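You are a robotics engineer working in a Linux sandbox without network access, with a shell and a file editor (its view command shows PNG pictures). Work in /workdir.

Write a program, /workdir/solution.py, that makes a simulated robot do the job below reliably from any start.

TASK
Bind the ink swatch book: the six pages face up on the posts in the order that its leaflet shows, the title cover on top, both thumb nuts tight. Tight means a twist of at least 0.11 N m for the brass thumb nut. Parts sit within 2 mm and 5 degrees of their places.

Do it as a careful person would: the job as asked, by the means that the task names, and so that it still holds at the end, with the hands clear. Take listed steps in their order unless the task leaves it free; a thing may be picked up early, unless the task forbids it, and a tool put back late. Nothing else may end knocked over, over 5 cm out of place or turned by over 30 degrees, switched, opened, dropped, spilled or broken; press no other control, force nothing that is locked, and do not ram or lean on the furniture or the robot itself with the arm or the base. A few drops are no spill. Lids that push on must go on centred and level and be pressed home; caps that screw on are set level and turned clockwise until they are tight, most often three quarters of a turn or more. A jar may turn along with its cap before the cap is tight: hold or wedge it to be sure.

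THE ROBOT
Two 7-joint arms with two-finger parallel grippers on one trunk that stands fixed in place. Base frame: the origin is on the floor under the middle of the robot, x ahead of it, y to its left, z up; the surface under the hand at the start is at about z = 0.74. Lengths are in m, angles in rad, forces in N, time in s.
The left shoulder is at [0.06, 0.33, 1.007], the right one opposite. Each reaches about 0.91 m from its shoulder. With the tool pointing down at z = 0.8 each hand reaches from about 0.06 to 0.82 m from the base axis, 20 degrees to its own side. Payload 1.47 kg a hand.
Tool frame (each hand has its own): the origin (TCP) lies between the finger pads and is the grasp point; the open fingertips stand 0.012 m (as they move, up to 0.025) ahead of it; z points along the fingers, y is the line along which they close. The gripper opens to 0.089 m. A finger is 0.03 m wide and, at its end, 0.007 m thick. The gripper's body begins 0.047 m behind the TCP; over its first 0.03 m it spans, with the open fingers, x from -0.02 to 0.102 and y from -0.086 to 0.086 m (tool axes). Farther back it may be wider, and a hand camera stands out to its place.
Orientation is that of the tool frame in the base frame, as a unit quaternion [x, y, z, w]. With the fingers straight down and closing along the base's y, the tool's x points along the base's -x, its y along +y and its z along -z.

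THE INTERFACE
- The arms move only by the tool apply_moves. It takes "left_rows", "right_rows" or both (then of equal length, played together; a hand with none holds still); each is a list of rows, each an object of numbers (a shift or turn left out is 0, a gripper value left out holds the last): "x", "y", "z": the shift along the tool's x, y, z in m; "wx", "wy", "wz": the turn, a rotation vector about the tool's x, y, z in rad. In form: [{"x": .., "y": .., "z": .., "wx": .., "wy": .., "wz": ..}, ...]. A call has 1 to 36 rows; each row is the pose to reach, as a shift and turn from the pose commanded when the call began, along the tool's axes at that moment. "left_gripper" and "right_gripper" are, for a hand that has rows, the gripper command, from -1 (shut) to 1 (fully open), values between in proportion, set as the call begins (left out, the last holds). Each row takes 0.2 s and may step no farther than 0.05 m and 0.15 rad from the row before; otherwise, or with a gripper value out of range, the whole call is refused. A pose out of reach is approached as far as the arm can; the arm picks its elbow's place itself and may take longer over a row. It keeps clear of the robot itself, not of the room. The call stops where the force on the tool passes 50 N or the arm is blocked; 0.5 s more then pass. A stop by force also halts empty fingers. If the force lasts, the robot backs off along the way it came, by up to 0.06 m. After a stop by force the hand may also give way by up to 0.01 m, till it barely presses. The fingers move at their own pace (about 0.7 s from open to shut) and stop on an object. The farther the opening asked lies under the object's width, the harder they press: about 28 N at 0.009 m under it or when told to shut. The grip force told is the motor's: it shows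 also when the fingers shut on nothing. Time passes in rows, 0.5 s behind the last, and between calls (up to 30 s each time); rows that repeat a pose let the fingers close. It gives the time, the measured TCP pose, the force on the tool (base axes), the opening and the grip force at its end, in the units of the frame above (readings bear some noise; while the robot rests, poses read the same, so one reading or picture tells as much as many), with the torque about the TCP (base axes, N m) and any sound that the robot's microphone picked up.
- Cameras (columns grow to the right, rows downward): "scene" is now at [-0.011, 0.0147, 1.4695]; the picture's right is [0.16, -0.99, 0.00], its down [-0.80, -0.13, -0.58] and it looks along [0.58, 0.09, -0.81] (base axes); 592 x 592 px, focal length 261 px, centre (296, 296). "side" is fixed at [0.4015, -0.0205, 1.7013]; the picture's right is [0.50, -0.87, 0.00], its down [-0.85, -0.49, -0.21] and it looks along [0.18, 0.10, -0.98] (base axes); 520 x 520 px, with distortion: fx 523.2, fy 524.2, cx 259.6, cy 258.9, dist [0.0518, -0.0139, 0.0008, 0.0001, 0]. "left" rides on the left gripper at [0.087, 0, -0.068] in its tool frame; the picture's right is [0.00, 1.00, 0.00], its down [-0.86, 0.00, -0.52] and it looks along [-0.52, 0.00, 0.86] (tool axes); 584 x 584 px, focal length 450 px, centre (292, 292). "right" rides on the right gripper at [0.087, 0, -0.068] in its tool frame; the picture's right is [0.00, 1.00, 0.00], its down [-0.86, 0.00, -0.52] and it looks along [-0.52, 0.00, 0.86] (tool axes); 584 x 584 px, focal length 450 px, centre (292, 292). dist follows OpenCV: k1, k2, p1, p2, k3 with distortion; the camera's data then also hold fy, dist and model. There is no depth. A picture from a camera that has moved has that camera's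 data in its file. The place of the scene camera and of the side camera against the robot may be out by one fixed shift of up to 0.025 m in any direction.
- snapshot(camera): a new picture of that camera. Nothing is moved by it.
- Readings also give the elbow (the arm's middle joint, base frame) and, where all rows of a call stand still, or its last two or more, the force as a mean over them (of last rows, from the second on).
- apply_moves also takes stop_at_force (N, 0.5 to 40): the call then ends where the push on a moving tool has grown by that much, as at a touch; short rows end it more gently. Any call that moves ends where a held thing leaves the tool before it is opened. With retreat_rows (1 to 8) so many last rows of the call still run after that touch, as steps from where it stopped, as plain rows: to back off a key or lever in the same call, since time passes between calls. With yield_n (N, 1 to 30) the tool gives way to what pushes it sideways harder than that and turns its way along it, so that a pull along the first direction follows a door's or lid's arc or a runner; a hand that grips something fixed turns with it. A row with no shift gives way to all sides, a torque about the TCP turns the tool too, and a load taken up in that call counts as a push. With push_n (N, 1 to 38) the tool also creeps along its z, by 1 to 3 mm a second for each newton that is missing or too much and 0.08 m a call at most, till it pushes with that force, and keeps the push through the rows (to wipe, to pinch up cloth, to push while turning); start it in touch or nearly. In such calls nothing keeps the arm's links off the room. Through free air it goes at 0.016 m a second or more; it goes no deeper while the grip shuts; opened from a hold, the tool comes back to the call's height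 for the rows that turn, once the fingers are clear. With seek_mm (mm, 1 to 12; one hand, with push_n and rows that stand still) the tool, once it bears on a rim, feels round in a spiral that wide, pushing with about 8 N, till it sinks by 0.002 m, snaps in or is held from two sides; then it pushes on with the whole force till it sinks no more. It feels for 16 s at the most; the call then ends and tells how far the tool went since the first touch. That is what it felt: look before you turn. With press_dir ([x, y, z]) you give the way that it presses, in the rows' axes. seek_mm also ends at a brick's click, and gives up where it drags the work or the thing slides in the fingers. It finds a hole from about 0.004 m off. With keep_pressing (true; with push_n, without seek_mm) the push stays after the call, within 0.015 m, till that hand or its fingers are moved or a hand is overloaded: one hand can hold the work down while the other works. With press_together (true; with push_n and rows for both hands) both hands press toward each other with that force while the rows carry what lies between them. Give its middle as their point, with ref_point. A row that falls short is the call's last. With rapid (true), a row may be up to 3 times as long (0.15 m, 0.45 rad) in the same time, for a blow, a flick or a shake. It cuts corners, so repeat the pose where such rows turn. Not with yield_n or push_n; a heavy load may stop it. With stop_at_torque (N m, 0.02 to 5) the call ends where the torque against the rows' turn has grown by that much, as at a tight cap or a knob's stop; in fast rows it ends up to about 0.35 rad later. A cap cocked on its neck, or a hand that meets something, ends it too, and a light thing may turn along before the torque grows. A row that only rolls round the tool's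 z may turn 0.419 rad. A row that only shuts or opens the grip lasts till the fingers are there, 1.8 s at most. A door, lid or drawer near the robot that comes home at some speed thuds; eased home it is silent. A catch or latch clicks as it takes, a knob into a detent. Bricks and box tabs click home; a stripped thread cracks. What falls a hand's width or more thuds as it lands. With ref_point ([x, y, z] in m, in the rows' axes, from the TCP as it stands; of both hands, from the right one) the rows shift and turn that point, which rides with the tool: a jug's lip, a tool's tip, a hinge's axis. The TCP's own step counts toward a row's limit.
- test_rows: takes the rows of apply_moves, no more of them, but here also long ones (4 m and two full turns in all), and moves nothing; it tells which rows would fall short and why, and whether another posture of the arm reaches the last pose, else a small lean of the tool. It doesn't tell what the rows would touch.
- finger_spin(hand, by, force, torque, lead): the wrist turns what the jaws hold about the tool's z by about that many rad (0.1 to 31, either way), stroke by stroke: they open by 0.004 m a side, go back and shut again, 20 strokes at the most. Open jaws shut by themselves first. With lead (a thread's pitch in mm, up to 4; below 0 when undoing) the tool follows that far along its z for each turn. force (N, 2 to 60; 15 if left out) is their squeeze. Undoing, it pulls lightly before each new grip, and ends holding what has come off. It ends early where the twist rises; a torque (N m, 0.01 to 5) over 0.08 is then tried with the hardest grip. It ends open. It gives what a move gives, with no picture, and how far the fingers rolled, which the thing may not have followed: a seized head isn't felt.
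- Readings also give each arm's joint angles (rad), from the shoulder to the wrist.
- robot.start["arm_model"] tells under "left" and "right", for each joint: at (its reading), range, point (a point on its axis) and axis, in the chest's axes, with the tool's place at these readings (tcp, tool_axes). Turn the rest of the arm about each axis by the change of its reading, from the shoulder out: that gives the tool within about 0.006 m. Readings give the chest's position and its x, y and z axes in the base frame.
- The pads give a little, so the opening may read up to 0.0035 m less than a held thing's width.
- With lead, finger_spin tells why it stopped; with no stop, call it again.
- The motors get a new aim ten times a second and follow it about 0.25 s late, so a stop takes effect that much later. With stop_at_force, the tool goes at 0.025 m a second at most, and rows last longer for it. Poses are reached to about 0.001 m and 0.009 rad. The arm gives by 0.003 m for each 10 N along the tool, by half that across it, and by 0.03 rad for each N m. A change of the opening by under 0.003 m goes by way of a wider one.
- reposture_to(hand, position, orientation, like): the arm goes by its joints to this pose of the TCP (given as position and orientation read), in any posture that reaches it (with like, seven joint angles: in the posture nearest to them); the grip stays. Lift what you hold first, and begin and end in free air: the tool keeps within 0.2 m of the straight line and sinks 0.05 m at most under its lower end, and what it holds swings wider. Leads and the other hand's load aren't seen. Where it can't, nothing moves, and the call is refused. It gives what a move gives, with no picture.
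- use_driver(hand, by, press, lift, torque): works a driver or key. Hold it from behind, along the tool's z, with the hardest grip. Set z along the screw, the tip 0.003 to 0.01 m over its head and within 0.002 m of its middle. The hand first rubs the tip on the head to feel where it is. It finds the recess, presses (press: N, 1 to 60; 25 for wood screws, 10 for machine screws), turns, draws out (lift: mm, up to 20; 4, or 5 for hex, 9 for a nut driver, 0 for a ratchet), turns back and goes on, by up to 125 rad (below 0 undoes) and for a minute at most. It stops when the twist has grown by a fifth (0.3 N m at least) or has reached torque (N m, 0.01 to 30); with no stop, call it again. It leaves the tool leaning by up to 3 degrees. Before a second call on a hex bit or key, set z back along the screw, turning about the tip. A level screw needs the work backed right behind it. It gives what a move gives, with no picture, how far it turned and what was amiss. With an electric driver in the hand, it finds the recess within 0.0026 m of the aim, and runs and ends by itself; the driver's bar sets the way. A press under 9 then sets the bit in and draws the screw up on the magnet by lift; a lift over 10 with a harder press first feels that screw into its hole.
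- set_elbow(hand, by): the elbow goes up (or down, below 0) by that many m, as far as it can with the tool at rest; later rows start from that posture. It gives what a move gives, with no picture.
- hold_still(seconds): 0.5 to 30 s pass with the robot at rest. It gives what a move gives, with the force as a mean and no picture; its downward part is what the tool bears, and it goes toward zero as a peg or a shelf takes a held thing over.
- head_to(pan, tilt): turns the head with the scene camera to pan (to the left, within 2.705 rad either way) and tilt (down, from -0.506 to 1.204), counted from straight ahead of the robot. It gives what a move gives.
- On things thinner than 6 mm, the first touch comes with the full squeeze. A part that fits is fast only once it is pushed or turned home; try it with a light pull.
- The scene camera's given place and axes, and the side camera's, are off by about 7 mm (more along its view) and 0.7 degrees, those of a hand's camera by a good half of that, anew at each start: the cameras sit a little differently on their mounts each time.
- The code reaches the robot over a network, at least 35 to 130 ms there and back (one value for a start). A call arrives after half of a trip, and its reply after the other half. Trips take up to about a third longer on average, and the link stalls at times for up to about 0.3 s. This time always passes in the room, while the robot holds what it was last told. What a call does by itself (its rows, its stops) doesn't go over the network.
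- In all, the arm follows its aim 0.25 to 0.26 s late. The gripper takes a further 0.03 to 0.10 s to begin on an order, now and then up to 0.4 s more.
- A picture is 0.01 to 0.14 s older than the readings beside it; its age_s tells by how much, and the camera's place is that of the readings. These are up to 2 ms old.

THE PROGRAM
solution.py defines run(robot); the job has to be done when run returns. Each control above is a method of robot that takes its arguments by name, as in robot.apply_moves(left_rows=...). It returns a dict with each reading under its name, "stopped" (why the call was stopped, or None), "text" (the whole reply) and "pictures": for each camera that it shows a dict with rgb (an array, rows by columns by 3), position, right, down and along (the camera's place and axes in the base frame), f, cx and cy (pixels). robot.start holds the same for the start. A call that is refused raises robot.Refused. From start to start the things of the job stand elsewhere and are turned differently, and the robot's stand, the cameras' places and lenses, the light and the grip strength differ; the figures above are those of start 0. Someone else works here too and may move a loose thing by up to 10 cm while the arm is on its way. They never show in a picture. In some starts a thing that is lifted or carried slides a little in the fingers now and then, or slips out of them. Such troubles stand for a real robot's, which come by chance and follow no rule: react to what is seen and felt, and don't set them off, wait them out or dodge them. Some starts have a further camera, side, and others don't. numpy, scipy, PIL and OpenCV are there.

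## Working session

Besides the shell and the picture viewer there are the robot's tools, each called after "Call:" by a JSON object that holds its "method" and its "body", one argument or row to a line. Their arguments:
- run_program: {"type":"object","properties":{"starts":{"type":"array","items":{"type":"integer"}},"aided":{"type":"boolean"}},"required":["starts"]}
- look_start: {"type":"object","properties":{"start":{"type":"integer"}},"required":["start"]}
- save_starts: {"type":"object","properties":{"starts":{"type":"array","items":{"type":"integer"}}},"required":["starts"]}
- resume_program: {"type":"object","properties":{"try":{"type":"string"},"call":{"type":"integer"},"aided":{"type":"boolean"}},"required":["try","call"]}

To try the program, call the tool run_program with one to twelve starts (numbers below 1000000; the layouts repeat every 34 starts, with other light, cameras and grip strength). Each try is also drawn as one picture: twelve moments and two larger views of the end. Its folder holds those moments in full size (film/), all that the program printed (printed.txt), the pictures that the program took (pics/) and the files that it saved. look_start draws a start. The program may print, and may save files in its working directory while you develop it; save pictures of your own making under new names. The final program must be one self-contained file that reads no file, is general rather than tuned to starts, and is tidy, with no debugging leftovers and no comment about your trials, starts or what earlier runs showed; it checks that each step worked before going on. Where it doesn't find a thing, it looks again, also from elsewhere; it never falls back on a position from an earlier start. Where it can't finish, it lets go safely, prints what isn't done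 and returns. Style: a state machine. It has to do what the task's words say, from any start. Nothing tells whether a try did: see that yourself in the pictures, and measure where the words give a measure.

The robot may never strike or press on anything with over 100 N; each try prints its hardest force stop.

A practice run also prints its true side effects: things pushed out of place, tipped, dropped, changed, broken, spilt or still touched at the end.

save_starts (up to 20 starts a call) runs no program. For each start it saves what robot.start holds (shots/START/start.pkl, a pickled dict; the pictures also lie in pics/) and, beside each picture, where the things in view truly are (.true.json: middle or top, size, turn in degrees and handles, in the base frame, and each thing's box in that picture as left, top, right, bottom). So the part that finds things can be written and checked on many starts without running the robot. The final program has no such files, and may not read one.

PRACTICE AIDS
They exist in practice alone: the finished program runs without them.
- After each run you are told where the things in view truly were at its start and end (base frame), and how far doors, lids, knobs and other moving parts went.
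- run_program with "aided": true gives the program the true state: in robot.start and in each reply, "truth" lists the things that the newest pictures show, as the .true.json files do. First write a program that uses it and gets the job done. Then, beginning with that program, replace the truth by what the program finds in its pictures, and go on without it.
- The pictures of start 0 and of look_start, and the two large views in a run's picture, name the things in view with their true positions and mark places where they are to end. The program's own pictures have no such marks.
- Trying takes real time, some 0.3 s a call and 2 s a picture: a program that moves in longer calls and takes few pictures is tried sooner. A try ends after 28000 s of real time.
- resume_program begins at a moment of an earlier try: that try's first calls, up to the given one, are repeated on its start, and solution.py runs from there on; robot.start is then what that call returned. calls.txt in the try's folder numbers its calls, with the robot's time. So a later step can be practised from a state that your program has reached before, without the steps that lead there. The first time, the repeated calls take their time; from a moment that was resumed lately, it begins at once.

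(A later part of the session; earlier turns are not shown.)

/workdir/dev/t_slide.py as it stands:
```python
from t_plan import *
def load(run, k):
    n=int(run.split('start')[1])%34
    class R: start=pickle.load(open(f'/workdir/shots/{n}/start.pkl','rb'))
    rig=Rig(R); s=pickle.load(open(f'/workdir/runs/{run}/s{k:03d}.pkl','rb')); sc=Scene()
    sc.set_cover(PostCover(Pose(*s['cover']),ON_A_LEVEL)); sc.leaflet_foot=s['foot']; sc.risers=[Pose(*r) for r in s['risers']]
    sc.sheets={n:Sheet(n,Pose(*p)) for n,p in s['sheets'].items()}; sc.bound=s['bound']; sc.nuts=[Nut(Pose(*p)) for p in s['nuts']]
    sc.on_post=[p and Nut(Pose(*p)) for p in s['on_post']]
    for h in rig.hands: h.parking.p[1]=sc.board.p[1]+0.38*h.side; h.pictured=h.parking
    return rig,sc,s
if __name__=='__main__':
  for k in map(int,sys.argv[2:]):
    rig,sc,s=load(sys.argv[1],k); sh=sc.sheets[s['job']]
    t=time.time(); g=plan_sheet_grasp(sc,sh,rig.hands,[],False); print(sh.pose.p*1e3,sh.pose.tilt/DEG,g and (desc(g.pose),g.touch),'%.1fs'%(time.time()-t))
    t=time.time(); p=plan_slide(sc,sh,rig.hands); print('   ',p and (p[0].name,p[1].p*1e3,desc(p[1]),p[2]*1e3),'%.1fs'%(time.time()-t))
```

```bash
cd /workdir; cat src/d_sheet.py src/g_work.py; sed -n 165,182p src/b_arm.py
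```

```text
# ---------------------------------------------------------------- the sheets, the posts and the leaflet
ON_A_LEVEL = (0.02, 0.02, 0.02, 0.0005, 0.0005, 0.3)
ANYHOW = (0.02, 0.02, 0.02, 0.2, 0.2, 0.3)
PATTERN_STEP = 0.0015
CLEARLY_SEEN = 0.74                        # the share of a sheet's edges that must be found to be sure of it


def hue_and_saturation(rgb):
    hsv = cv2.cvtColor(np.asarray(rgb, np.float32).reshape(-1, 1, 3), cv2.COLOR_RGB2HSV).reshape(np.shape(rgb))
    return hsv[..., 0], hsv[..., 1]


def nearest_ink(rgb):
    """For colours under white light: indexes into INKS, and whether a colour is near enough to its ink."""
    hue, saturation = hue_and_saturation(rgb)
    off = np.abs((hue[..., None] - np.array(INK_HUES) + 180) % 360 - 180)
    grey = saturation < 0.33
    return np.where(grey, len(INK_HUES), off.argmin(axis=-1)), grey | (off.min(axis=-1) < 24)


class Sheet(Part):
    """A page or the title cover. Its origin is the middle of its printed face, its holes lie toward +y."""

    def __init__(self, name, pose, slack=ANYHOW):
        super().__init__(pose, slack)
        self.name = name
        self.size = sheet_size(name)
        self.face = ring_edges(HOLES[0], HOLE_RADIUS, 14, DARKER, HOLE) + ring_edges(HOLES[1], HOLE_RADIUS, 14, DARKER, HOLE)
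        for box in [LABEL] if name == TITLE else SWATCHES:
            self.face += box_edges(*box[:4], BRIGHTER, PRINT)
        x, y = self.size[0] / 2, self.size[1] / 2
        self.outline = box_edges(-x, -y, x, y, DIFFERENT, OUTLINE, corner=0.005)

    def edges(self, eye):
        return self.face + self.outline.silhouette(eye, self.size[2])

    def colour(self, view, x0, y0, x1, y1):
        points = self.pose.place(grid(np.linspace(x0, x1, 9)[2:-2], np.linspace(y0, y1, 9)[2:-2], [0]))
        points = points[view.shows(points)]
        return np.median(sample(view.rgb, view.pixels(points)), axis=0) if len(points) else None

    def read_name(self, view):
        """What this sheet is by its colour, with the palest swatch as the measure of white; None if that is unclear."""
        if self.name == TITLE:
            return TITLE
        ground, pale = self.colour(view, -0.04, 0.002, 0.04, 0.026), self.colour(view, *SWATCHES[-1][:4])
        if ground is None or pale is None:
            return None
        tint = SWATCHES[-1][4]
        index, near = nearest_ink(ground / np.maximum((pale - (1 - tint) * ground) / tint, 1))
        return INKS[index] if near else None


def refit_sheet(name, guess, views, in_view=0.55):
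    """The sheet as the pictures show it near a guessed pose, with at least that share of it in view, or None."""
    best = None
    starts = [np.zeros(6)] + [sign * step for step in np.diag([0.005, 0.005, 0.005, 0.25, 0.2, 0.1]) for sign in (1, -1)]
    for tried, start in enumerate(starts):
        sheet = Sheet(name, guess)
        sheet.pose = (best.pose if best and best.support > 0.7 else guess) @ Pose(start[:3], turn(start[3:]))
        span = 0.004 * views[0].focal[0] / np.linalg.norm(guess.p - views[0].camera.p)
        fit([sheet], views, (max(span, 4), max(0.6 * span, 3), max(0.35 * span, 2), 2, 2))
        if best is None or sheet.support > best.support:
            best = sheet
        if best.support > 0.88 or (best.support < 0.25 and tried == 2):
            break
    return best if best.support > 0.6 and best.seen > in_view else None


def find_sheets(view, planes, extent, names=(*INKS, TITLE)):
    """The sheets that a picture shows at about the height and the slant of any of these planes, by name."""
    image = blur(np.log(view.rgb.min(axis=2) + 20), 0.0006 * view.focal[0] / np.linalg.norm(planes[0].p - view.camera.p))
    kinds = [(INKS[0], 8, paint((0.0, -0.024, 0.047, 0.011), PATTERN_STEP, SWATCHES))] * any(name in INKS for name in names)
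    kinds += [(TITLE, 4, paint((-0.046, -0.026, 0.046, 0.012), PATTERN_STEP, [(*LABEL, 1.0)]))] * (TITLE in names)
    sheets = {}
    for plane, (kind, most, (pattern, middle)) in itertools.product(planes, kinds):
        for pose in match_pattern(view, image, plane, extent, pattern, PATTERN_STEP, 0.6, most):
            guess = Pose(view.on_level(view.pixels(pose.place(-middle)), plane.p[2]), pose.R)
            sheet = refit_sheet(kind, guess, [view])
            name = sheet and sheet.support > CLEARLY_SEEN and sheet.read_name(view)
            if name in names and (name not in sheets or sheet.support > sheets[name].support):
                sheet.name, sheets[name] = name, sheet
    return sheets


class PostCover(Part):
    """The back cover in its nest, with a stack of some height on it. Its frame is like a sheet's."""

    def __init__(self, pose, slack, stack=0.0, bare=(True, True)):
        super().__init__(pose, slack)
        self.stack, self.holes = stack, HOLES[list(bare)]
        x, y = COVER_SIZE[0] / 2, COVER_SIZE[1] / 2
        self.outline = box_edges(-x, -y, x, y, DIFFERENT, OUTLINE, corner=NEST_ARM - NEST_WALL + 0.002)

    def edges(self, eye):
        edges = self.outline.silhouette(eye, COVER_SIZE[2])
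        if self.stack:
            edges = edges[edges.facing(eye)]
        for hole in self.holes:
            foot = hole + UP * self.stack
            tip = ring_edges(hole + UP * POST_HEIGHT, POST_TIP_RADIUS, 12, DIFFERENT, METAL)
            edges += wall_edges(foot + UP * 0.001, POST_HEIGHT - self.stack - 0.003, POST_RADIUS, eye, DIFFERENT, METAL)
            edges += tip[~tip.facing(eye)]
            if not self.stack:
                base = ring_edges(foot, POST_RADIUS, 12, DARKER, METAL)
                edges += base[base.facing(eye)]
        return edges


def cover_level(sheets):
    """How high the back cover's face is, judged by sheets of which most lie on risers."""
    return np.median([sheet.pose.p[2] - sheet.size[2] for sheet in sheets.values()]) - RISER_SIZE[2] + COVER_SIZE[2]


def find_cover(view, plane, extent):
    """The back cover with its posts as a picture shows it, or None."""
    x, y = COVER_SIZE[0] / 2, COVER_SIZE[1] / 2
    boxes = [(-x, -y, x, y, 1.0)]
    for sx, sy in itertools.product((-1, 1), repeat=2):
        xs, ys = (sorted(s * (v + NEST_WALL - np.array([0, NEST_ARM]))) for s, v in ((sx, x), (sy, y)))
        boxes.append((xs[0], ys[0], xs[1], ys[1], 1.0))
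    pattern, middle = paint((-0.068, -0.05, 0.068, 0.05), 0.002, boxes)
    covers = [PostCover(pose @ Pose(-middle), (0.02, 0.02, 0.001, 0.001, 0.001, 0.3))
              for pose in match_pattern(view, view.warmth, plane, extent, pattern, 0.002, 0.7, 4)]
    for cover in covers:
        fit([cover], [view], (5, 3, 2, 2))
    return max((cover for cover in covers if cover.support > 0.78 and cover.seen > 0.9), key=lambda c: c.support, default=None)


def read_leaflet(view, plane):
    """The inks in the order of the leaflet's steps, or None. Each step shows its new page as a patch of full colour."""
    size, step = (760, 280), 0.001
    flat, clear = view.flatten(view.rgb, plane, size, step), view.flatten(view.clear, plane, size, step) > 0
    brightness = flat.min(axis=2)
    if clear.mean() < 0.3:
        return None
    flat /= np.median(flat[clear & (brightness > np.percentile(brightness[clear], 85))], axis=0)
    index, near = nearest_ink(flat)
    full = clear & near & np.where(index == len(INK_HUES), flat.max(axis=2) < 0.42, flat.min(axis=2) < 0.42)
    patches = []
    for k in range(len(INKS)):
        mask = cv2.morphologyEx((full & (index == k)).astype(np.uint8), cv2.MORPH_CLOSE, np.ones((3, 3), np.uint8))
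        share = blur(cv2.erode(mask, np.ones((7, 7), np.uint8)).astype(np.float32), 9)
        patches.append((share.max(), *np.unravel_index(share.argmax(), share.shape)))
    strength, up, right = np.array(patches).T
    if strength.min() < max(0.2, 0.55 * np.median(strength)):
        return None
    downward_order = np.argsort(-up)
    row = np.empty(len(INKS))
    row[downward_order] = np.r_[0, np.cumsum(-np.diff(up[downward_order]) * step > 0.035)]
    return [INKS[k] for k in np.lexsort((right, row))]


def leaflet_foot(views, board):
    """How far from the board's middle, toward its far side, the leaflet's paper first shows on the table."""
    near, step, size = BOARD_SIZE[1] / 2 + 0.008, 0.002, (330, 100)
    strip = board @ Pose([0, near + size[1] * step / 2, -BOARD_SIZE[2]])
    firsts = []
    for view in views:
        clear, warmth = view.flatten(view.clear, strip, size, step) > 0, view.flatten(view.warmth, strip, size, step)
        if clear[:3].sum() > 150:
            paper = (clear & (warmth < np.median(warmth[:3][clear[:3]]) - 0.2)).astype(np.uint8)
            ends = cv2.erode(paper, np.ones((3, 15), np.uint8)).any(axis=1) | ~clear.any(axis=1)
            firsts.append(np.argmax(np.r_[ends, True]))
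    return near + (min(firsts, default=6) - 2) * step


# ---------------------------------------------------------------- getting about and looking
OVERVIEW_SPOTS = ((0.6, 0.2), (0.6, -0.2), (0.6, 0.0), (0.72, 0.3), (0.72, -0.3), (0.5, 0.3), (0.5, -0.3), (0.5, 0.0))
CALIBRATION_VIEWS = ((90, 0, 0), (90, -28, 2), (180, -15, 1), (270, 0, 2), (270, -28, 0))       # yaw, pitch, which page
NO_LOAD = np.zeros((0, 3))


def overview_pose(x, y):
    """The tool pose for a picture of this spot from high above, with the wrist well ahead of the shoulder."""
    return aim(np.array([x, y, TABLE_GUESS]), 0.47, downward(math.pi, np.interp(x, [0.5, 0.6, 0.72], [-8, -18, -33]) * DEG))


class Worker:
    """Takes the hands about over the table and keeps the scene up to date from their pictures."""

    def __init__(self, robot):
        self.rig = Rig(robot)
        self.scene = Scene()
        self.hand = self.rig.hands[0]

    @property
    def hands(self):
        return [self.hand, self.hand.other]

    def go(self, goal, opening=None, load=NO_LOAD):
        """Take the working hand to a pose."""
        openings = (round(self.hand.opening, 3), round(self.hand.opening if opening is None else opening, 3))
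        corners = route(self.scene, self.hand, goal, openings, load) if self.scene.cover else [goal]
        if opening is not None and len(corners) > 1 and self.hand.pose.p[2] < corners[0].p[2] - 0.01:
            self.hand.travel(corners.pop(0))
        self.hand.travel(*corners, opening=opening)

    def park(self, hand):
        if gap(hand.pose, hand.parking) > 0.02:
            self.hand = hand
            self.go(hand.parking)

    def use(self, hand):
        """Make this hand the working one, with the other out of its way."""
        self.park(hand.other)
        self.hand = hand

    def look_at(self, target, distance, yaw, pitch=0.0, hands=None):
        """A picture of a place, from about that yaw and pitch of the tool; None if no hand gets there."""
        found = viewpoint(self.scene, hands or self.hands, target, distance, yaw, pitch)
        if found is None:
            return None
        self.use(found[0])
        self.go(found[1], MAX_OPENING)
        return self.hand.look()

    def looks_at(self, target, distance, angles, hands=None):
        """Pictures of a place, taken one by one as they are asked for; angles are yaws and pitches in degrees."""
        for yaw, pitch in angles:
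            view = self.look_at(target, distance, yaw * DEG, pitch * DEG, hands)
            if view:
                yield view

    def overviews(self, near=None):
        """Pictures from high over the table, taken one by one as they are asked for."""
        for x, y in sorted(OVERVIEW_SPOTS, key=lambda spot: 0 if near is None else np.linalg.norm(near[:2] - spot) + abs(spot[0] - 0.6)):
            hand, pose = min(self.hands, key=lambda hand: abs(hand.parking.p[1] - y)), overview_pose(x, y)
            if gap(hand.pose, pose) < 0.01:
                yield hand.look()
            elif self.scene.cover is None or self.scene.effort(hand, pose) < math.inf:
                self.use(hand)
                self.go(pose, MAX_OPENING)
                yield hand.look()

    def sheets_in(self, view, lost=None):
        """The loose sheets in a picture. One that is lost is also sought leaning on the posts."""
        scene = self.scene
        z = (scene.board.p[2] if scene.cover else TABLE_GUESS + BOARD_SIZE[2]) + RISER_SIZE[2]
        middle = view.on_level(view.centre, z)
        sheets = list(find_sheets(view, [level(middle)], 1.6 * np.linalg.norm(middle - view.camera.p)).values())
        if lost:
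            slopes = [scene.cover.pose @ Pose(UP * 0.6 * POST_HEIGHT, turn(35 * DEG * axis)) for axis in ring(8)]
            sheets += find_sheets(view, slopes, 0.2, [lost]).values()
        return {sheet.name: sheet for sheet in sorted(sheets, key=lambda sheet: sheet.support)
                if sheet.name not in scene.bound and abs(sheet.pose.p[2] - z) < 0.045}

    def note_nuts(self, view):
        """Add to the scene what looks like a loose nut in a picture from above."""
        scene = self.scene
        for spot in brass_spots(view, scene.board.p[2] + NUT_DISC / 2):
            known = [nut.pose.p for nut in scene.nuts] + [view.on_level(view.pixels(scene.post(k)), spot[2]) for k in (0, 1)]
            x, y, _ = scene.board.local(spot)
            if y < scene.leaflet_foot and abs(x) < BOARD_SIZE[0] / 2 + 0.2 and min(np.linalg.norm((spot - p)[:2]) for p in known) > 0.02:
                scene.nuts.append(Nut(Pose(spot)))

    def calibrate(self):
        """Fit the working hand's camera mount to pictures of the pages nearest to it. Returns them, or None."""
        hand = self.hand
        pages = sorted((sheet for sheet in self.scene.sheets.values() if sheet.name != TITLE),
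                       key=lambda sheet: -sheet.pose.p[1] * hand.side)[:3]
        pages.sort(key=lambda sheet: sheet.pose.p[1])
        views = [view for yaw, pitch, k in CALIBRATION_VIEWS
                 for view in self.looks_at(pages[k % len(pages)].pose.p, 0.22, [(yaw, pitch)], [hand])]
        sheets, matches = {}, []
        for view in reversed(views):
            for name, seen in self.sheets_in(view).items():
                sheet = sheets.setdefault(name, Sheet(name, seen.pose))
                if gap(seen.pose, sheet.pose) < 0.025:
                    matches.append(Match(seen, view, 2))
                    matches[-1].part = sheet
        if len({match.view for match in matches}) < 4:
            return None
        before, parts = hand.mount_error, list(sheets.values())
        adjust(parts, matches, (40, 20, 10, 5, 3, 2, 1), hand)
        for part in parts:
            if part.pose.tilt < 3 * DEG:
                part.anchor, part.slack = level(part.pose.p, part.pose.yaw), np.array(ON_A_LEVEL)
        for reach in (3, 2, 2):
            matches = [Match(match.part, match.view, reach) for match in matches]
            adjust(parts, matches, (reach, 0.5 * reach, 0.3 * reach), hand)
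        if np.median([part.support for part in parts]) < 0.8 or gap(hand.mount_error, Pose(np.zeros(3))) > 0.02:
            hand.mount_error = before
            return None
        return sheets

    def measure_cover(self, guess, slack):
        """The back cover and its posts as close pictures of the working hand show them near a guessed pose, or None."""
        scene, views = self.scene, []
        away = 180 + 90 * self.hand.side
        for view in self.looks_at(guess.raised(scene.stack).p, 0.19, [(away, 0), (180, -5), (-away, 0), (away, -25)], [self.hand]):
            views.append(view)
            if len(views) > 1:
                first = None if scene.stack else find_cover(views[0], guess, 0.2) or find_cover(view, guess, 0.2)
                cover = PostCover(first.pose if first else guess, slack, scene.stack, [nut is None for nut in scene.on_post])
                fit([cover], views, (5, 3, 2, 2))
                if cover.support > 0.65:
                    return cover
        return None

    def measure_loose_nut(self, near):
        """The nut near a place, with its pose settled on what it lies on where it is flat; None if there is none."""
        views, nut = [], None
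        for view in self.looks_at(near, 0.17, [(60, 0), (180, 0), (300, 0), (120, -25), (240, -25)]):
            spots = brass_spots(view, near[2])
            if not views and not any(np.linalg.norm(spot - near) < 0.03 for spot in spots):
                return None
            views.append(view)
            nut = measure_nut(views, near) if len(views) > 2 else None
            if nut:
                break
        if nut and abs(nut.axis[2]) > math.cos(9 * DEG):
            up = UP * np.sign(nut.axis[2])
            excess = self.scene.heights(nut.pose.p) - nut_height(slope(up))
            nut.pose = Pose(nut.pose.p - UP * excess * (abs(excess) < 0.0015), upright_along(up))
        return nut

    def nut_on_post(self, index, views):
        """The nut that these pictures show on a post, at whatever height, or None."""
        tip = self.scene.post(index)
        lowest = self.scene.stack - POST_HEIGHT + NUT_FOOT
        nut = best_nut([Pose(tip + UP * z) for z in np.arange(lowest, NUT_FOOT + 0.001, 0.002)], views,
                       (0.0006, 0.0006, 0.02, 0.01, 0.01, 0.01), Pose(tip))
        return nut if nut.support > 0.45 else None
                self.act("set_elbow", hand=self.name, by=float(max(0.005, elbow[2] - self.read("elbow")[2])))
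        for _ in range(2):
            if gap(self.pose, goal) < 0.005:
                return
            stopped = self.move(goal)
            if stopped:
                raise Trouble(stopped)
        if gap(self.pose, goal) > 0.02:
            raise Stuck("the arm does not get to its place")

    def lower(self, goal, force, gently=0.006):
        """Go straight to the goal, the last part slowly, and stop at a touch. Returns why it stopped, or None."""
        start = self.pose
        length = np.linalg.norm(goal.p - start.p)
        brake = Pose(goal.p + (start.p - goal.p) * min(1.0, gently / max(length, 1e-6)), goal.R)
        poses = self.between(start, brake, 0.005) + self.between(brake, goal, max(0.0012, gently / 16))
        return self.play(poses + [goal], stop_at_force=force)
```

```bash
cd /workdir; cat src/e_nut.py dev/z_dev.py dev/ex10.py
```

```text
# ---------------------------------------------------------------- the nuts
LOOSE_NUT = (0.01, 0.01, 0.01, 0.5, 0.5, 0.5)


def sight_passes(eye, points, solid):
    """For lines of sight through points: whether each meets an upright cylinder, and whether before its point."""
    radius, low, high = solid
    run = points - eye
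    rise = np.where(np.abs(run[:, 2]) < 1e-9, 1e-9, run[:, 2])
    enters, leaves = np.sort([(low - eye[2]) / rise, (high - eye[2]) / rise], axis=0)
    nearest = np.clip(-(run[:, :2] @ eye[:2]) / np.maximum(np.sum(run[:, :2] ** 2, axis=1), 1e-12), enters, leaves)
    return np.linalg.norm(eye[:2] + nearest[:, None] * run[:, :2], axis=1) < radius, nearest < 1


class Nut(Part):
    """A thumb nut. Its origin is the middle of the knurled disc, and z points away from the collar."""

    def __init__(self, pose, slack=LOOSE_NUT):
        super().__init__(pose, slack)

    @property
    def axis(self):
        return self.pose.R[:, 2]

    def edges(self, eye):
        end = NUT_DISC / 2 if eye[2] > 0 else -NUT_FOOT
        edges = ring_edges(UP * end, BORE_RADIUS, 24, DARKER, HOLE)
        if abs(eye[2]) < 0.25 * np.linalg.norm(eye):
            edges = edges[:0]
        for solid, other in (NUT_SOLIDS, NUT_SOLIDS[::-1]):
            radius, low, high = solid
            own = wall_edges(UP * (low + 0.0007), high - low - 0.0014, radius, eye, BRASS, METAL)
            for z, face_shows in ((low, eye[2] < low), (high, eye[2] > high)):
                rim = ring_edges(UP * z, radius, round(4000 * radius), BRASS, METAL)
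                wall_shows = rim.facing(eye)
                rim.inside = np.where(wall_shows & face_shows, DIFFERENT, BRASS)
                own += rim[wall_shows | face_shows]
            meets, before = sight_passes(eye, own.points, other)
            own.inside = np.where(meets, DIFFERENT, own.inside)
            if solid is NUT_SOLIDS[1]:
                before = np.full(len(meets), eye[2] > high)
            edges += own[~(meets & before)]
        return edges


def brass_spots(view, z):
    """Places at about the height z where a picture shows a brass thing of a nut's size, most likely first."""
    step, size = 0.001, (720, 720)
    plane = level(view.on_level(view.centre, z))
    brass, clear = view.flatten(view.brass, plane, size, step), view.flatten(view.clear, plane, size, step)
    core = cv2.erode(cv2.medianBlur(brass, 5), np.ones((3, 3), np.uint8))
    spots = []
    smooth = blur(core, 3.5)
    for row, column in np.argwhere((smooth >= cv2.dilate(smooth, np.ones((21, 21), np.uint8))) & (smooth > 0.25) & (clear > 0)):
        around = sample(brass, np.array([column, row]) + 16 * ring(24)[:, :2])
        contrast = smooth[row, column] - np.percentile(around, 85)
        if contrast > 0.14:
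            spots.append((contrast, plane.place([(column - 359.5) * step, (row - 359.5) * step, 0])))
    return [place for _, place in sorted(spots, key=lambda spot: -spot[0])]


def meeting_point(views, places):
    """The point nearest to each view's line of sight through its own place."""
    across = [np.eye(3) - np.outer(ray, ray) for ray in (unit(place - view.camera.p) for view, place in zip(views, places))]
    return np.linalg.solve(sum(across) + 0.01 * np.eye(3), sum(A @ place for A, place in zip(across, places)) + 0.01 * np.mean(places, axis=0))


def best_nut(poses, views, slack, anchor=None):
    """The best fit of a nut from several first guesses."""
    nuts = [Nut(anchor or pose, slack) for pose in poses]
    span = 0.003 * views[0].focal[0] / np.linalg.norm(poses[0].p - views[0].camera.p)
    for nut, pose in zip(nuts, poses):
        nut.pose = pose
        fit([nut], views, (span, 0.6 * span, max(0.4 * span, 2)))
    nuts = sorted(nuts, key=lambda nut: -nut.support)[:5]
    for nut in nuts:
        fit([nut], views, (3, 2, 2))
    return max(nuts, key=lambda nut: nut.support)


def measure_nut(views, near):
    """The nut that several pictures show near a place, lying in any way, or None."""
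    sightings = []
    for view in views:
        spots = [spot for spot in brass_spots(view, near[2]) if np.linalg.norm(spot - near) < 0.025]
        if spots:
            sightings.append((view, spots[0]))
    if len(sightings) < 2:
        return None
    views, places = zip(*sightings)
    middle = meeting_point(views, places)
    first = best_nut([Pose(middle, turn(UP * around * DEG) @ turn([0, tilt * DEG, 0]))
                      for tilt, count in ((0, 1), (35, 8), (80, 12), (130, 6), (180, 1))
                      for around in np.arange(count) * 360 / count], views, LOOSE_NUT)
    second = best_nut([first.pose @ Pose(UP * shift, turn([flip, 0, 0]) @ turn(lean))
                       for flip in (0, math.pi) for shift in (-0.002, 0, 0.002) for lean in [np.zeros(3), *0.2 * ring(4)]],
                      views, LOOSE_NUT)
    nut = max(first, second, key=lambda nut: nut.support)
    return nut if nut.support > 0.55 else None


# ================= development logging (not part of the final program)
import time as _time, traceback as _tb, json as _json, pickle as _pickle
_LOG = open("log.txt", "a", buffering=1)
_S = dict(n=0, truth=[], b=None, t0=_time.time())
np.set_printoptions(precision=1, suppress=True, linewidth=200)
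def _log(*a): print(*a, file=_LOG)
def _d(P):
    if P is None: return 'None'
    y = math.atan2(-P.R[0, 1], P.R[1, 1])
    return f"{P.p*1e3} y{y/DEG:.0f} p{-math.asin(np.clip(P.R[2,0],-1,1))/DEG:.0f} r{math.asin(np.clip(P.R[2,1],-1,1))/DEG:.0f}"
def _t(P): return f"{P.p*1e3} yaw{P.yaw/DEG:.1f} tilt{P.tilt/DEG:.1f}"
def _truth(key):
    return ' '.join(f"T{np.array(t['centre'])*1e3} yaw{t.get('yaw')} tilt{t.get('tilt')}" for t in _S['truth'] if key in t['name'])
_act = Rig.act
def _act2(self, control, **k):
    r = _act(self, control, **k); _S['n'] += 1
    h = k.get('hand') or ('left' if 'left_rows' in k else 'right' if 'right_rows' in k else _S.get('h', 'left')); _S['h'] = h
    H = self.hands[HANDS.index(h)]
    extra = {a: b for a, b in k.items() if not a.endswith('rows') and a not in ('hand', 'position', 'orientation', 'like')}
    _log(f"    c{_S['n']} t{r['time']:.0f} {control[:6]} {h[0]} n{len(k.get(h+'_rows',[]))} {_d(H.pose)} o{H.opening*1e3:.1f} g{H.read('grip_force'):.0f} F{np.array(H.read('ft_force'))} el{np.array(H.read('elbow'))*100} q{np.array(H.read('joint angles'))[[0,1,2,6]]}",
         ' '.join(f"{a[-7:]}={np.round(b,2)}" for a, b in extra.items()), 'STOP ' + r['stopped'][:150] if r['stopped'] else '')
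    if control in ('finger_spin', 'hold_still') or 'seek_mm' in k or 'stop_at_torque' in k:
        _log('      >>', ' | '.join(l for l in r['text'].split('\n') if not l.startswith(('left_', 'right_', 'time', 'chest', 'head'))), H.read('wrist_torque'))
    for l in r['text'].split('\n'):
        if 'leant' in l or ('hardest press' in l and l != _S.get('press')):
            _log('      LEAN', l); _S['press'] = l if 'hardest' in l else _S.get('press')
        if 'sound' in l or 'heard' in l: _log('      SOUND', l)
    return r
Rig.act = _act2
_vi = View.__init__
def _vi2(self, picture, hand):
    _vi(self, picture, hand); _S['pic'] = _S.get('pic', 0) + 1; self.k = _S['pic']
    cv2.imwrite(f"v{self.k:03d}.png", np.asarray(picture['rgb'])[..., ::-1])
    meta = {a: b for a, b in picture.items() if a != 'rgb'}
    _pickle.dump(dict(meta=meta, hand=hand.name, opening=hand.opening, mp=hand.mount_error.p, mR=hand.mount_error.R, fe=hand.frame_error, truth=_S['truth']), open(f"v{self.k:03d}.pkl", 'wb'))
View.__init__ = _vi2
_look = Hand.look
def _look2(self):
    v = _look(self); _S['n'] += 1
    _log(f"    c{_S['n']} LOOK v{v.k} {self.name[0]} {_d(v.tool)}")
    return v
Hand.look = _look2
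def _wrap(name, show):
    f = globals()[name]
    def g(*a, **k):
        t = _time.time(); r = f(*a, **k)
        if _S.get('depth', 0) == 0 or name not in ('refit_sheet', 'best_nut'): _log(f"      {name} {_time.time()-t:.1f}s:", show(r, *a) if r is not None else None)
        return r
    globals()[name] = g
def _deep(name):
    f = globals()[name]
    def g(*a, **k):
        _S['depth'] = 1
        try: return f(*a, **k)
        finally: _S['depth'] = 0
    globals()[name] = g
_deep('find_sheets'); _deep('measure_nut')
_wrap('refit_sheet', lambda r, *a: f"{r.name} {_t(r.pose)} s{r.support:.2f}/{r.seen:.2f} {_truth(r.name)}")
_wrap('find_sheets', lambda r, *a: '; '.join(f"{n} {_t(s.pose)} s{s.support:.2f}" for n, s in r.items()))
_wrap('find_cover', lambda r, *a: f"{_t(r.pose)} s{r.support:.2f}")
_wrap('read_leaflet', lambda r, *a: r)
_wrap('leaflet_foot', lambda r, *a: r)
_wrap('brass_spots', lambda r, *a: [p[:2] * 1e3 for p in r[:6]])
for _n in ('best_nut', 'measure_nut'): _wrap(_n, lambda r, *a: f"{r.pose.p*1e3} tilt{r.pose.tilt/DEG:.1f} az{math.atan2(r.axis[1],r.axis[0])/DEG:.0f} s{r.support:.2f}/{r.seen:.2f} {_truth('nut')}")
for _n in ('plan_sheet_grasp', 'plan_nut_grasp'): _wrap(_n, lambda r, *a: f"{r.hand.name} {_d(r.pose)} open{r.opening*1e3:.0f} touch{r.touch} then {_d(r.then) if isinstance(r.then,Pose) else r.then and round(r.then/DEG)}")
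def _method(name, show):
    f = getattr(Binder, name)
    def g(self, *a, **k):
        r = f(self, *a, **k); _log(f"      {name}:", show(self, r) if r is not None else None); return r
    setattr(Binder, name, g)
_method('calibrate', lambda b, r: f"mount {b.hand.mount_error.p*1e3} {turn_vector(b.hand.mount_error.R)/DEG} " + '; '.join(f"{n} {_t(s.pose)} s{s.support:.2f}" for n, s in r.items()))
_method('measure_cover', lambda b, r: f"{_t(r.pose)} s{r.support:.2f} {_truth('post')}")
_method('see_held_sheet', lambda b, r: f"grip {b.grip.p*1e3}")
_method('see_held_nut', lambda b, r: f"grip {b.grip.p*1e3} axis {b.grip.R[:,2]*100}")
_step = Binder.step
def _step2(self, state):
    _log(f"{state.name} {self.job} t{self.rig.reading['time']:.0f} c{_S['n']} real{_time.time()-_S['t0']:.0f}" + (f" !! {self.trouble}" if state.name in ('RECOVER', 'GIVE_UP') else ''))
    sc = self.scene
    if state.name == 'RECOVER' and isinstance(self.trouble, Exception) and not isinstance(self.trouble, Trouble): _log('  BUG Error ' + ''.join(_tb.format_exception(self.trouble))[-900:])
    _pickle.dump(dict(cover=sc.cover and (sc.cover.pose.p, sc.cover.pose.R), foot=sc.leaflet_foot, risers=[(r.p, r.R) for r in sc.risers], sheets={n: (s.pose.p, s.pose.R) for n, s in sc.sheets.items()},
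                      bound=sc.bound, nuts=[(n.pose.p, n.pose.R) for n in sc.nuts], on_post=[n and (n.pose.p, n.pose.R) for n in sc.on_post], job=self.job, state=state.name,
                      hands={h.name: (h.mount_error.p, h.mount_error.R, h.frame_error, h.offset) for h in self.rig.hands}, hand=self.hand.name, order=self.order, tight=self.tight, seated=self.seated,
                      grip=self.grip and (self.grip.p, self.grip.R), width=self.width), open(f"s{_S['n']:03d}.pkl", 'wb'))
    return _step(self, state)
Binder.step = _step2
class _Robot:
    def __init__(s, r): s._r = r
    def __getattr__(s, n):
        f = getattr(s._r, n)
        if n != 'snapshot': return f
        def g(**k):
            r = f(**k); _S['truth'] = r.get('truth') or []; return r
        return g
def run(robot):
    b = Binder(_Robot(robot))
    try: b.run()
    except Exception: _log(_tb.format_exc()); print('CRASH', _tb.format_exc()[-300:])
    _log(f"END t{b.rig.reading['time']:.0f} real{_time.time()-_S['t0']:.0f}")
_wrap('plan_push', lambda r, *a: f"{r[0].name} {_d(r[1])} shift {r[2]*1e3} touch{r[3]}")
# drop every sheet once on purpose, stop after the sheets
_thread = Binder.thread_sheet
_dropped = set()
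def _thread2(self):
    if self.job in _dropped: return _thread(self)
    _dropped.add(self.job)
    rng = np.random.default_rng(int(abs(self.hand.pose.p).sum() * 1e7))
    scene, hand = self.scene, self.hand
    seat = threading_pose(scene, hand, self.job, self.grip, self.width)[1]
    if seat is None: return _thread(self)
    holes = HOLES - UP * sheet_size(self.job)[2]
    above = seat.raised(scene.post_top + TRAVEL_GAP - (seat @ self.grip).place(holes)[:, 2].min())
    if rng.random() < 0.55:
        at = above.nudged(np.r_[rng.normal(0, 0.007, 2), 0, 0, 0, rng.normal(0, 0.06)])
    else:
        poses = hand.between(Pose([*hand.pose.p[:2], above.p[2]], hand.pose.R), above, 0.005)
        at = poses[int(rng.uniform(0.15, 0.97) * len(poses))]
    self.go(at, load=self.sheet_load())
    hand.set_opening(self.width + 0.008)
    raise Trouble("dropped on purpose")
Binder.thread_sheet = _thread2
Binder.find_nut = lambda self: State.CLEAR
```

```bash
cd /workdir; cat dev/t_push.py; cat dev/pushes.py; ls runs | grep 018; python3 dev/pushes.py 018 | tail -70
```

```text
from t_slide import *
import re
def slides(batch):
    for d in sorted(glob.glob(f'/workdir/runs/{batch}*')):
        last=None
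        for l in open(d+'/log.txt'):
            if l.startswith(('SLIDE_SHEET','PUSH_SHEET')):
                if l.split()[1]!=last: yield d.split('/')[-1],int(l.split()[3][1:])
                last=l.split()[1]
def show(sc,sh,p):
    c=sc.cover.pose; R=c.R.T@sh.pose.R
    o=f"{sh.name[:3]} at{c.local(sh.pose.p)*1e3} yaw{wrap(sh.pose.yaw-c.yaw)/DEG:.0f} n{R[:2,2]}"
    return o+(" NONE" if p is None else f" -> {p.hand.name[0]} tip{c.local(p.pose.place([0,0,tip_reach(0)]))*1e3} {desc(p.pose)} shift{p.shift@c.R*1e3} touch{int(p.touch)}")
if __name__=='__main__':
  np.set_printoptions(precision=1)
  for run,k in slides(sys.argv[1]):
    rig,sc,s=load(run,k); sh=sc.sheets[s['job']]
    t=time.time(); g=plan_sheet_grasp(sc,sh,rig.hands,[],False); t1=time.time(); p=plan_push(sc,sh,rig.hands,[])
    print(run[-3:],k,'G' if g else '-',show(sc,sh,p),'%.1f %.1fs'%(t1-t,time.time()-t1))
import sys,re,glob,pickle,math,numpy as np
num=r'\s*(-?[\d.]+)'
for d in sorted(glob.glob(f'/workdir/runs/{sys.argv[1]}*')):
    if any(d.endswith(x) for x in sys.argv[2:]): continue
    L=open(d+'/log.txt').read().split('\n')
    idx=[i for i,l in enumerate(L) if re.match('[A-Z]',l)]+[len(L)]
    for n,(a,b) in enumerate(zip(idx,idx[1:])):
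        if not L[a].startswith('PUSH_SHEET'): continue
        name=L[a].split()[1]
        def state(line):
            s=pickle.load(open(f"{d}/s{int(line.split()[3][1:]):03d}.pkl",'rb')); cp,cR=s['cover']
            if name not in s['sheets']: return 'lost',cR
            p,R=s['sheets'][name]; q=(p-cp)@cR*1e3; R=cR.T@R
            return f"({q[0]:.0f},{q[1]:.0f},{q[2]:.0f}) y{math.degrees(math.atan2(R[1,0],R[0,0])):.0f} t{math.degrees(math.acos(min(1,R[2,2]))):.0f}",cR
        s0,cR=state(L[a]); B=L[a:b]; pl=[l for l in B if 'plan_push' in l][0]
        m=re.search(r'p(-?\d+) r(-?\d+) shift \['+num*3+r'\s*\] touch(\w)',pl)
        if not m: print(d[-3:],a+1,name[:3],s0,'no plan'); continue
        sh=np.array(list(map(float,m.groups()[2:5])))@cR
        stops=''.join('S' if 'STOP' in l else '-' for l in B if 't_force' in l)
        print(d[-3:],a+1,name[:3],s0,f"p{m.group(1)} r{m.group(2)} by({sh[0]:.0f},{sh[1]:.0f}) {m.group(6)} {stops} ->",state(L[idx[n+2]])[0] if n+2<len(idx)-1 else '')
018_start136
018_start137
018_start138
018_start141
018_start148
018_start153
018_start159
018_start165
018_start171
018_start173
018_start176
018_start177
136 170 pur (-4,-1,19) y-0 t32 p-0 r0 by(-0,-22) F --- -> (-5,-13,5) y0 t1
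136 323 tea (-167,-10,9) y50 t1 p-0 r0 by(-26,-31) T -SS -> (-177,-20,10) y49 t1
136 497 tit (-7,-1,25) y1 t17 p-0 r0 by(0,-16) F --- -> (-6,-17,18) y2 t1
137 96 bla (7,-6,16) y0 t32 p-0 r0 by(0,-16) F --- -> (4,-21,2) y4 t1
137 172 pur (-11,-4,18) y-0 t30 p-0 r0 by(-0,-19) F --- -> (-10,-14,6) y-1 t0
137 272 blu (136,1,10) y-36 t0 p-0 r0 by(-18,13) T S-- -> (126,8,10) y-36 t0
138 429 tit (-46,61,2) y-0 t2 p-0 r0 by(-110,1) T S-S -> (-125,63,-0) y0 t1
141 204 blu (8,0,22) y-0 t30 p-0 r0 by(-0,-25) F --- -> (9,-15,9) y4 t1
141 331 gre (6,-2,22) y-1 t23 p-0 r0 by(-0,-22) F --- -> (5,-15,14) y-2 t2
148 368 gre (5,-3,22) y-2 t23 p-0 r0 by(-1,-22) F --- -> (4,-15,13) y-6 t2
148 516 tit (-18,31,19) y-0 t44 p0 r15 by(0,58) F --- -> (-19,42,16) y-1 t34
148 530 tit (-19,42,16) y-1 t34 p0 r15 by(1,33) T --- -> (-20,46,10) y-1 t21
148 544 tit (-20,46,10) y-1 t21 p-0 r0 by(-16,0) F --- -> (-26,48,10) y-0 t20
148 558 tit (-26,48,10) y-0 t20 p-0 r0 by(-107,1) F --- -> (-109,51,1) y0 t0
153 137 pur (5,2,20) y-0 t35 p0 r15 by(0,-33) F --- -> (5,-14,6) y-0 t0
153 424 tit (-6,7,26) y-1 t20 p-0 r0 by(-1,-34) F --- -> (-7,-17,18) y-4 t1
159 96 bla (-5,-9,15) y0 t29 p-0 r0 by(-0,-16) F --- -> (-5,-17,4) y0 t1
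159 167 pur (-16,-4,18) y11 t29 p-0 r0 by(2,-11) T --- -> (-16,-9,6) y12 t1
165 407 tit (-39,51,10) y10 t21 p-20 r0 by(104,18) F --- -> (13,63,1) y7 t1
165 421 tit (13,63,1) y7 t1 p-20 r0 by(73,9) T S-- -> (82,74,0) y10 t1
171 153 pur (6,-3,19) y2 t31 p-0 r0 by(1,-22) F --- -> (7,-12,6) y0 t1
171 277 tea (8,-1,22) y-1 t26 p-0 r0 by(-0,-25) F --- -> (7,-14,11) y-4 t1
171 343 gre (2,-28,13) y-3 t28 p-0 r0 by(-3,-58) F --- -> (2,-45,8) y-0 t16
171 357 gre (2,-45,8) y-0 t16 p-0 r0 by(-0,-101) F --- -> (2,-50,7) y-0 t14
171 371 gre (2,-50,7) y-0 t14 p0 r-15 by(-0,-96) T --- -> (2,-53,4) y-0 t8
171 402 gre (1,-52,2) y1 t3 p-0 r0 by(-56,-1) T S-S -> (-15,-56,2) y5 t4
171 457 gre (-14,-53,2) y-0 t3 p-0 r0 by(-41,0) F --- -> (-15,-57,2) y4 t4
171 507 gre (-13,-52,2) y2 t4 p-0 r0 by(-1,41) T -S- -> (-13,-53,2) y2 t3
173 96 bla (-7,4,19) y-0 t43 p0 r15 by(-0,-35) F --- -> (-6,-17,2) y5 t1
173 214 blu (-6,0,20) y-0 t30 p-0 r0 by(-0,-22) F --- -> (-6,-15,7) y2 t1
173 379 red (3,8,26) y0 t26 p-0 r0 by(0,-34) F -S- -> (1,-0,15) y0 t2
176 96 bla (-9,2,19) y0 t39 p0 r15 by(0,-31) F --- -> (-8,-16,3) y5 t3
176 207 blu (-4,3,22) y0 t33 p0 r15 by(0,-33) F --- -> (-4,-12,8) y0 t1
176 372 gre (-154,-10,5) y-73 t7 p-0 r0 by(-28,91) F -S- -> (-165,27,0) y-74 t0
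177 96 bla (-1,-7,16) y0 t31 p-0 r15 by(0,-24) F -S- -> (-1,-7,16) y-0 t31
177 111 bla (-1,-7,16) y-0 t31 p-10 r15 by(-0,-23) F --- -> (-1,-8,16) y-0 t31
177 125 bla (-1,-8,16) y-0 t31 p-10 r-15 by(-0,-23) F --- -> (-2,-7,16) y-0 t31
177 139 bla (-2,-7,16) y-0 t31 p-0 r15 by(-0,-24) F -S- -> (-2,-7,16) y-0 t31
177 153 bla (-2,-7,16) y-0 t31 p-10 r-15 by(-0,-23) F -S- -> (-2,-7,16) y0 t32
177 167 bla (-2,-7,16) y0 t32 p-19 r15 by(-0,-23) F --- -> (-2,-7,16) y-0 t31
177 182 bla (-2,-7,16) y-0 t31 p-0 r15 by(-0,-24) F -S- -> (-3,-7,16) y-0 t32
177 197 bla (-3,-7,16) y-0 t32 p-10 r15 by(-0,-23) F --- -> (-3,-7,16) y-0 t31
177 211 bla (-3,-7,16) y-0 t31 p-10 r-15 by(-0,-23) F --- -> (-2,-7,16) y-0 t31
177 225 bla (-2,-7,16) y-0 t31 p0 r15 by(-119,-0) F -S- -> (-3,-7,16) y-0 t31
177 239 bla (-3,-7,16) y-0 t31 p-0 r0 by(16,-0) F -S- -> (3,-6,16) y-0 t31
177 253 bla (3,-6,16) y-0 t31 p-0 r15 by(-0,-24) F -S- -> (2,-7,16) y-0 t31
177 267 bla (2,-7,16) y-0 t31 p-0 r15 by(-0,-23) F -S- -> (2,-7,15) y-0 t31
```

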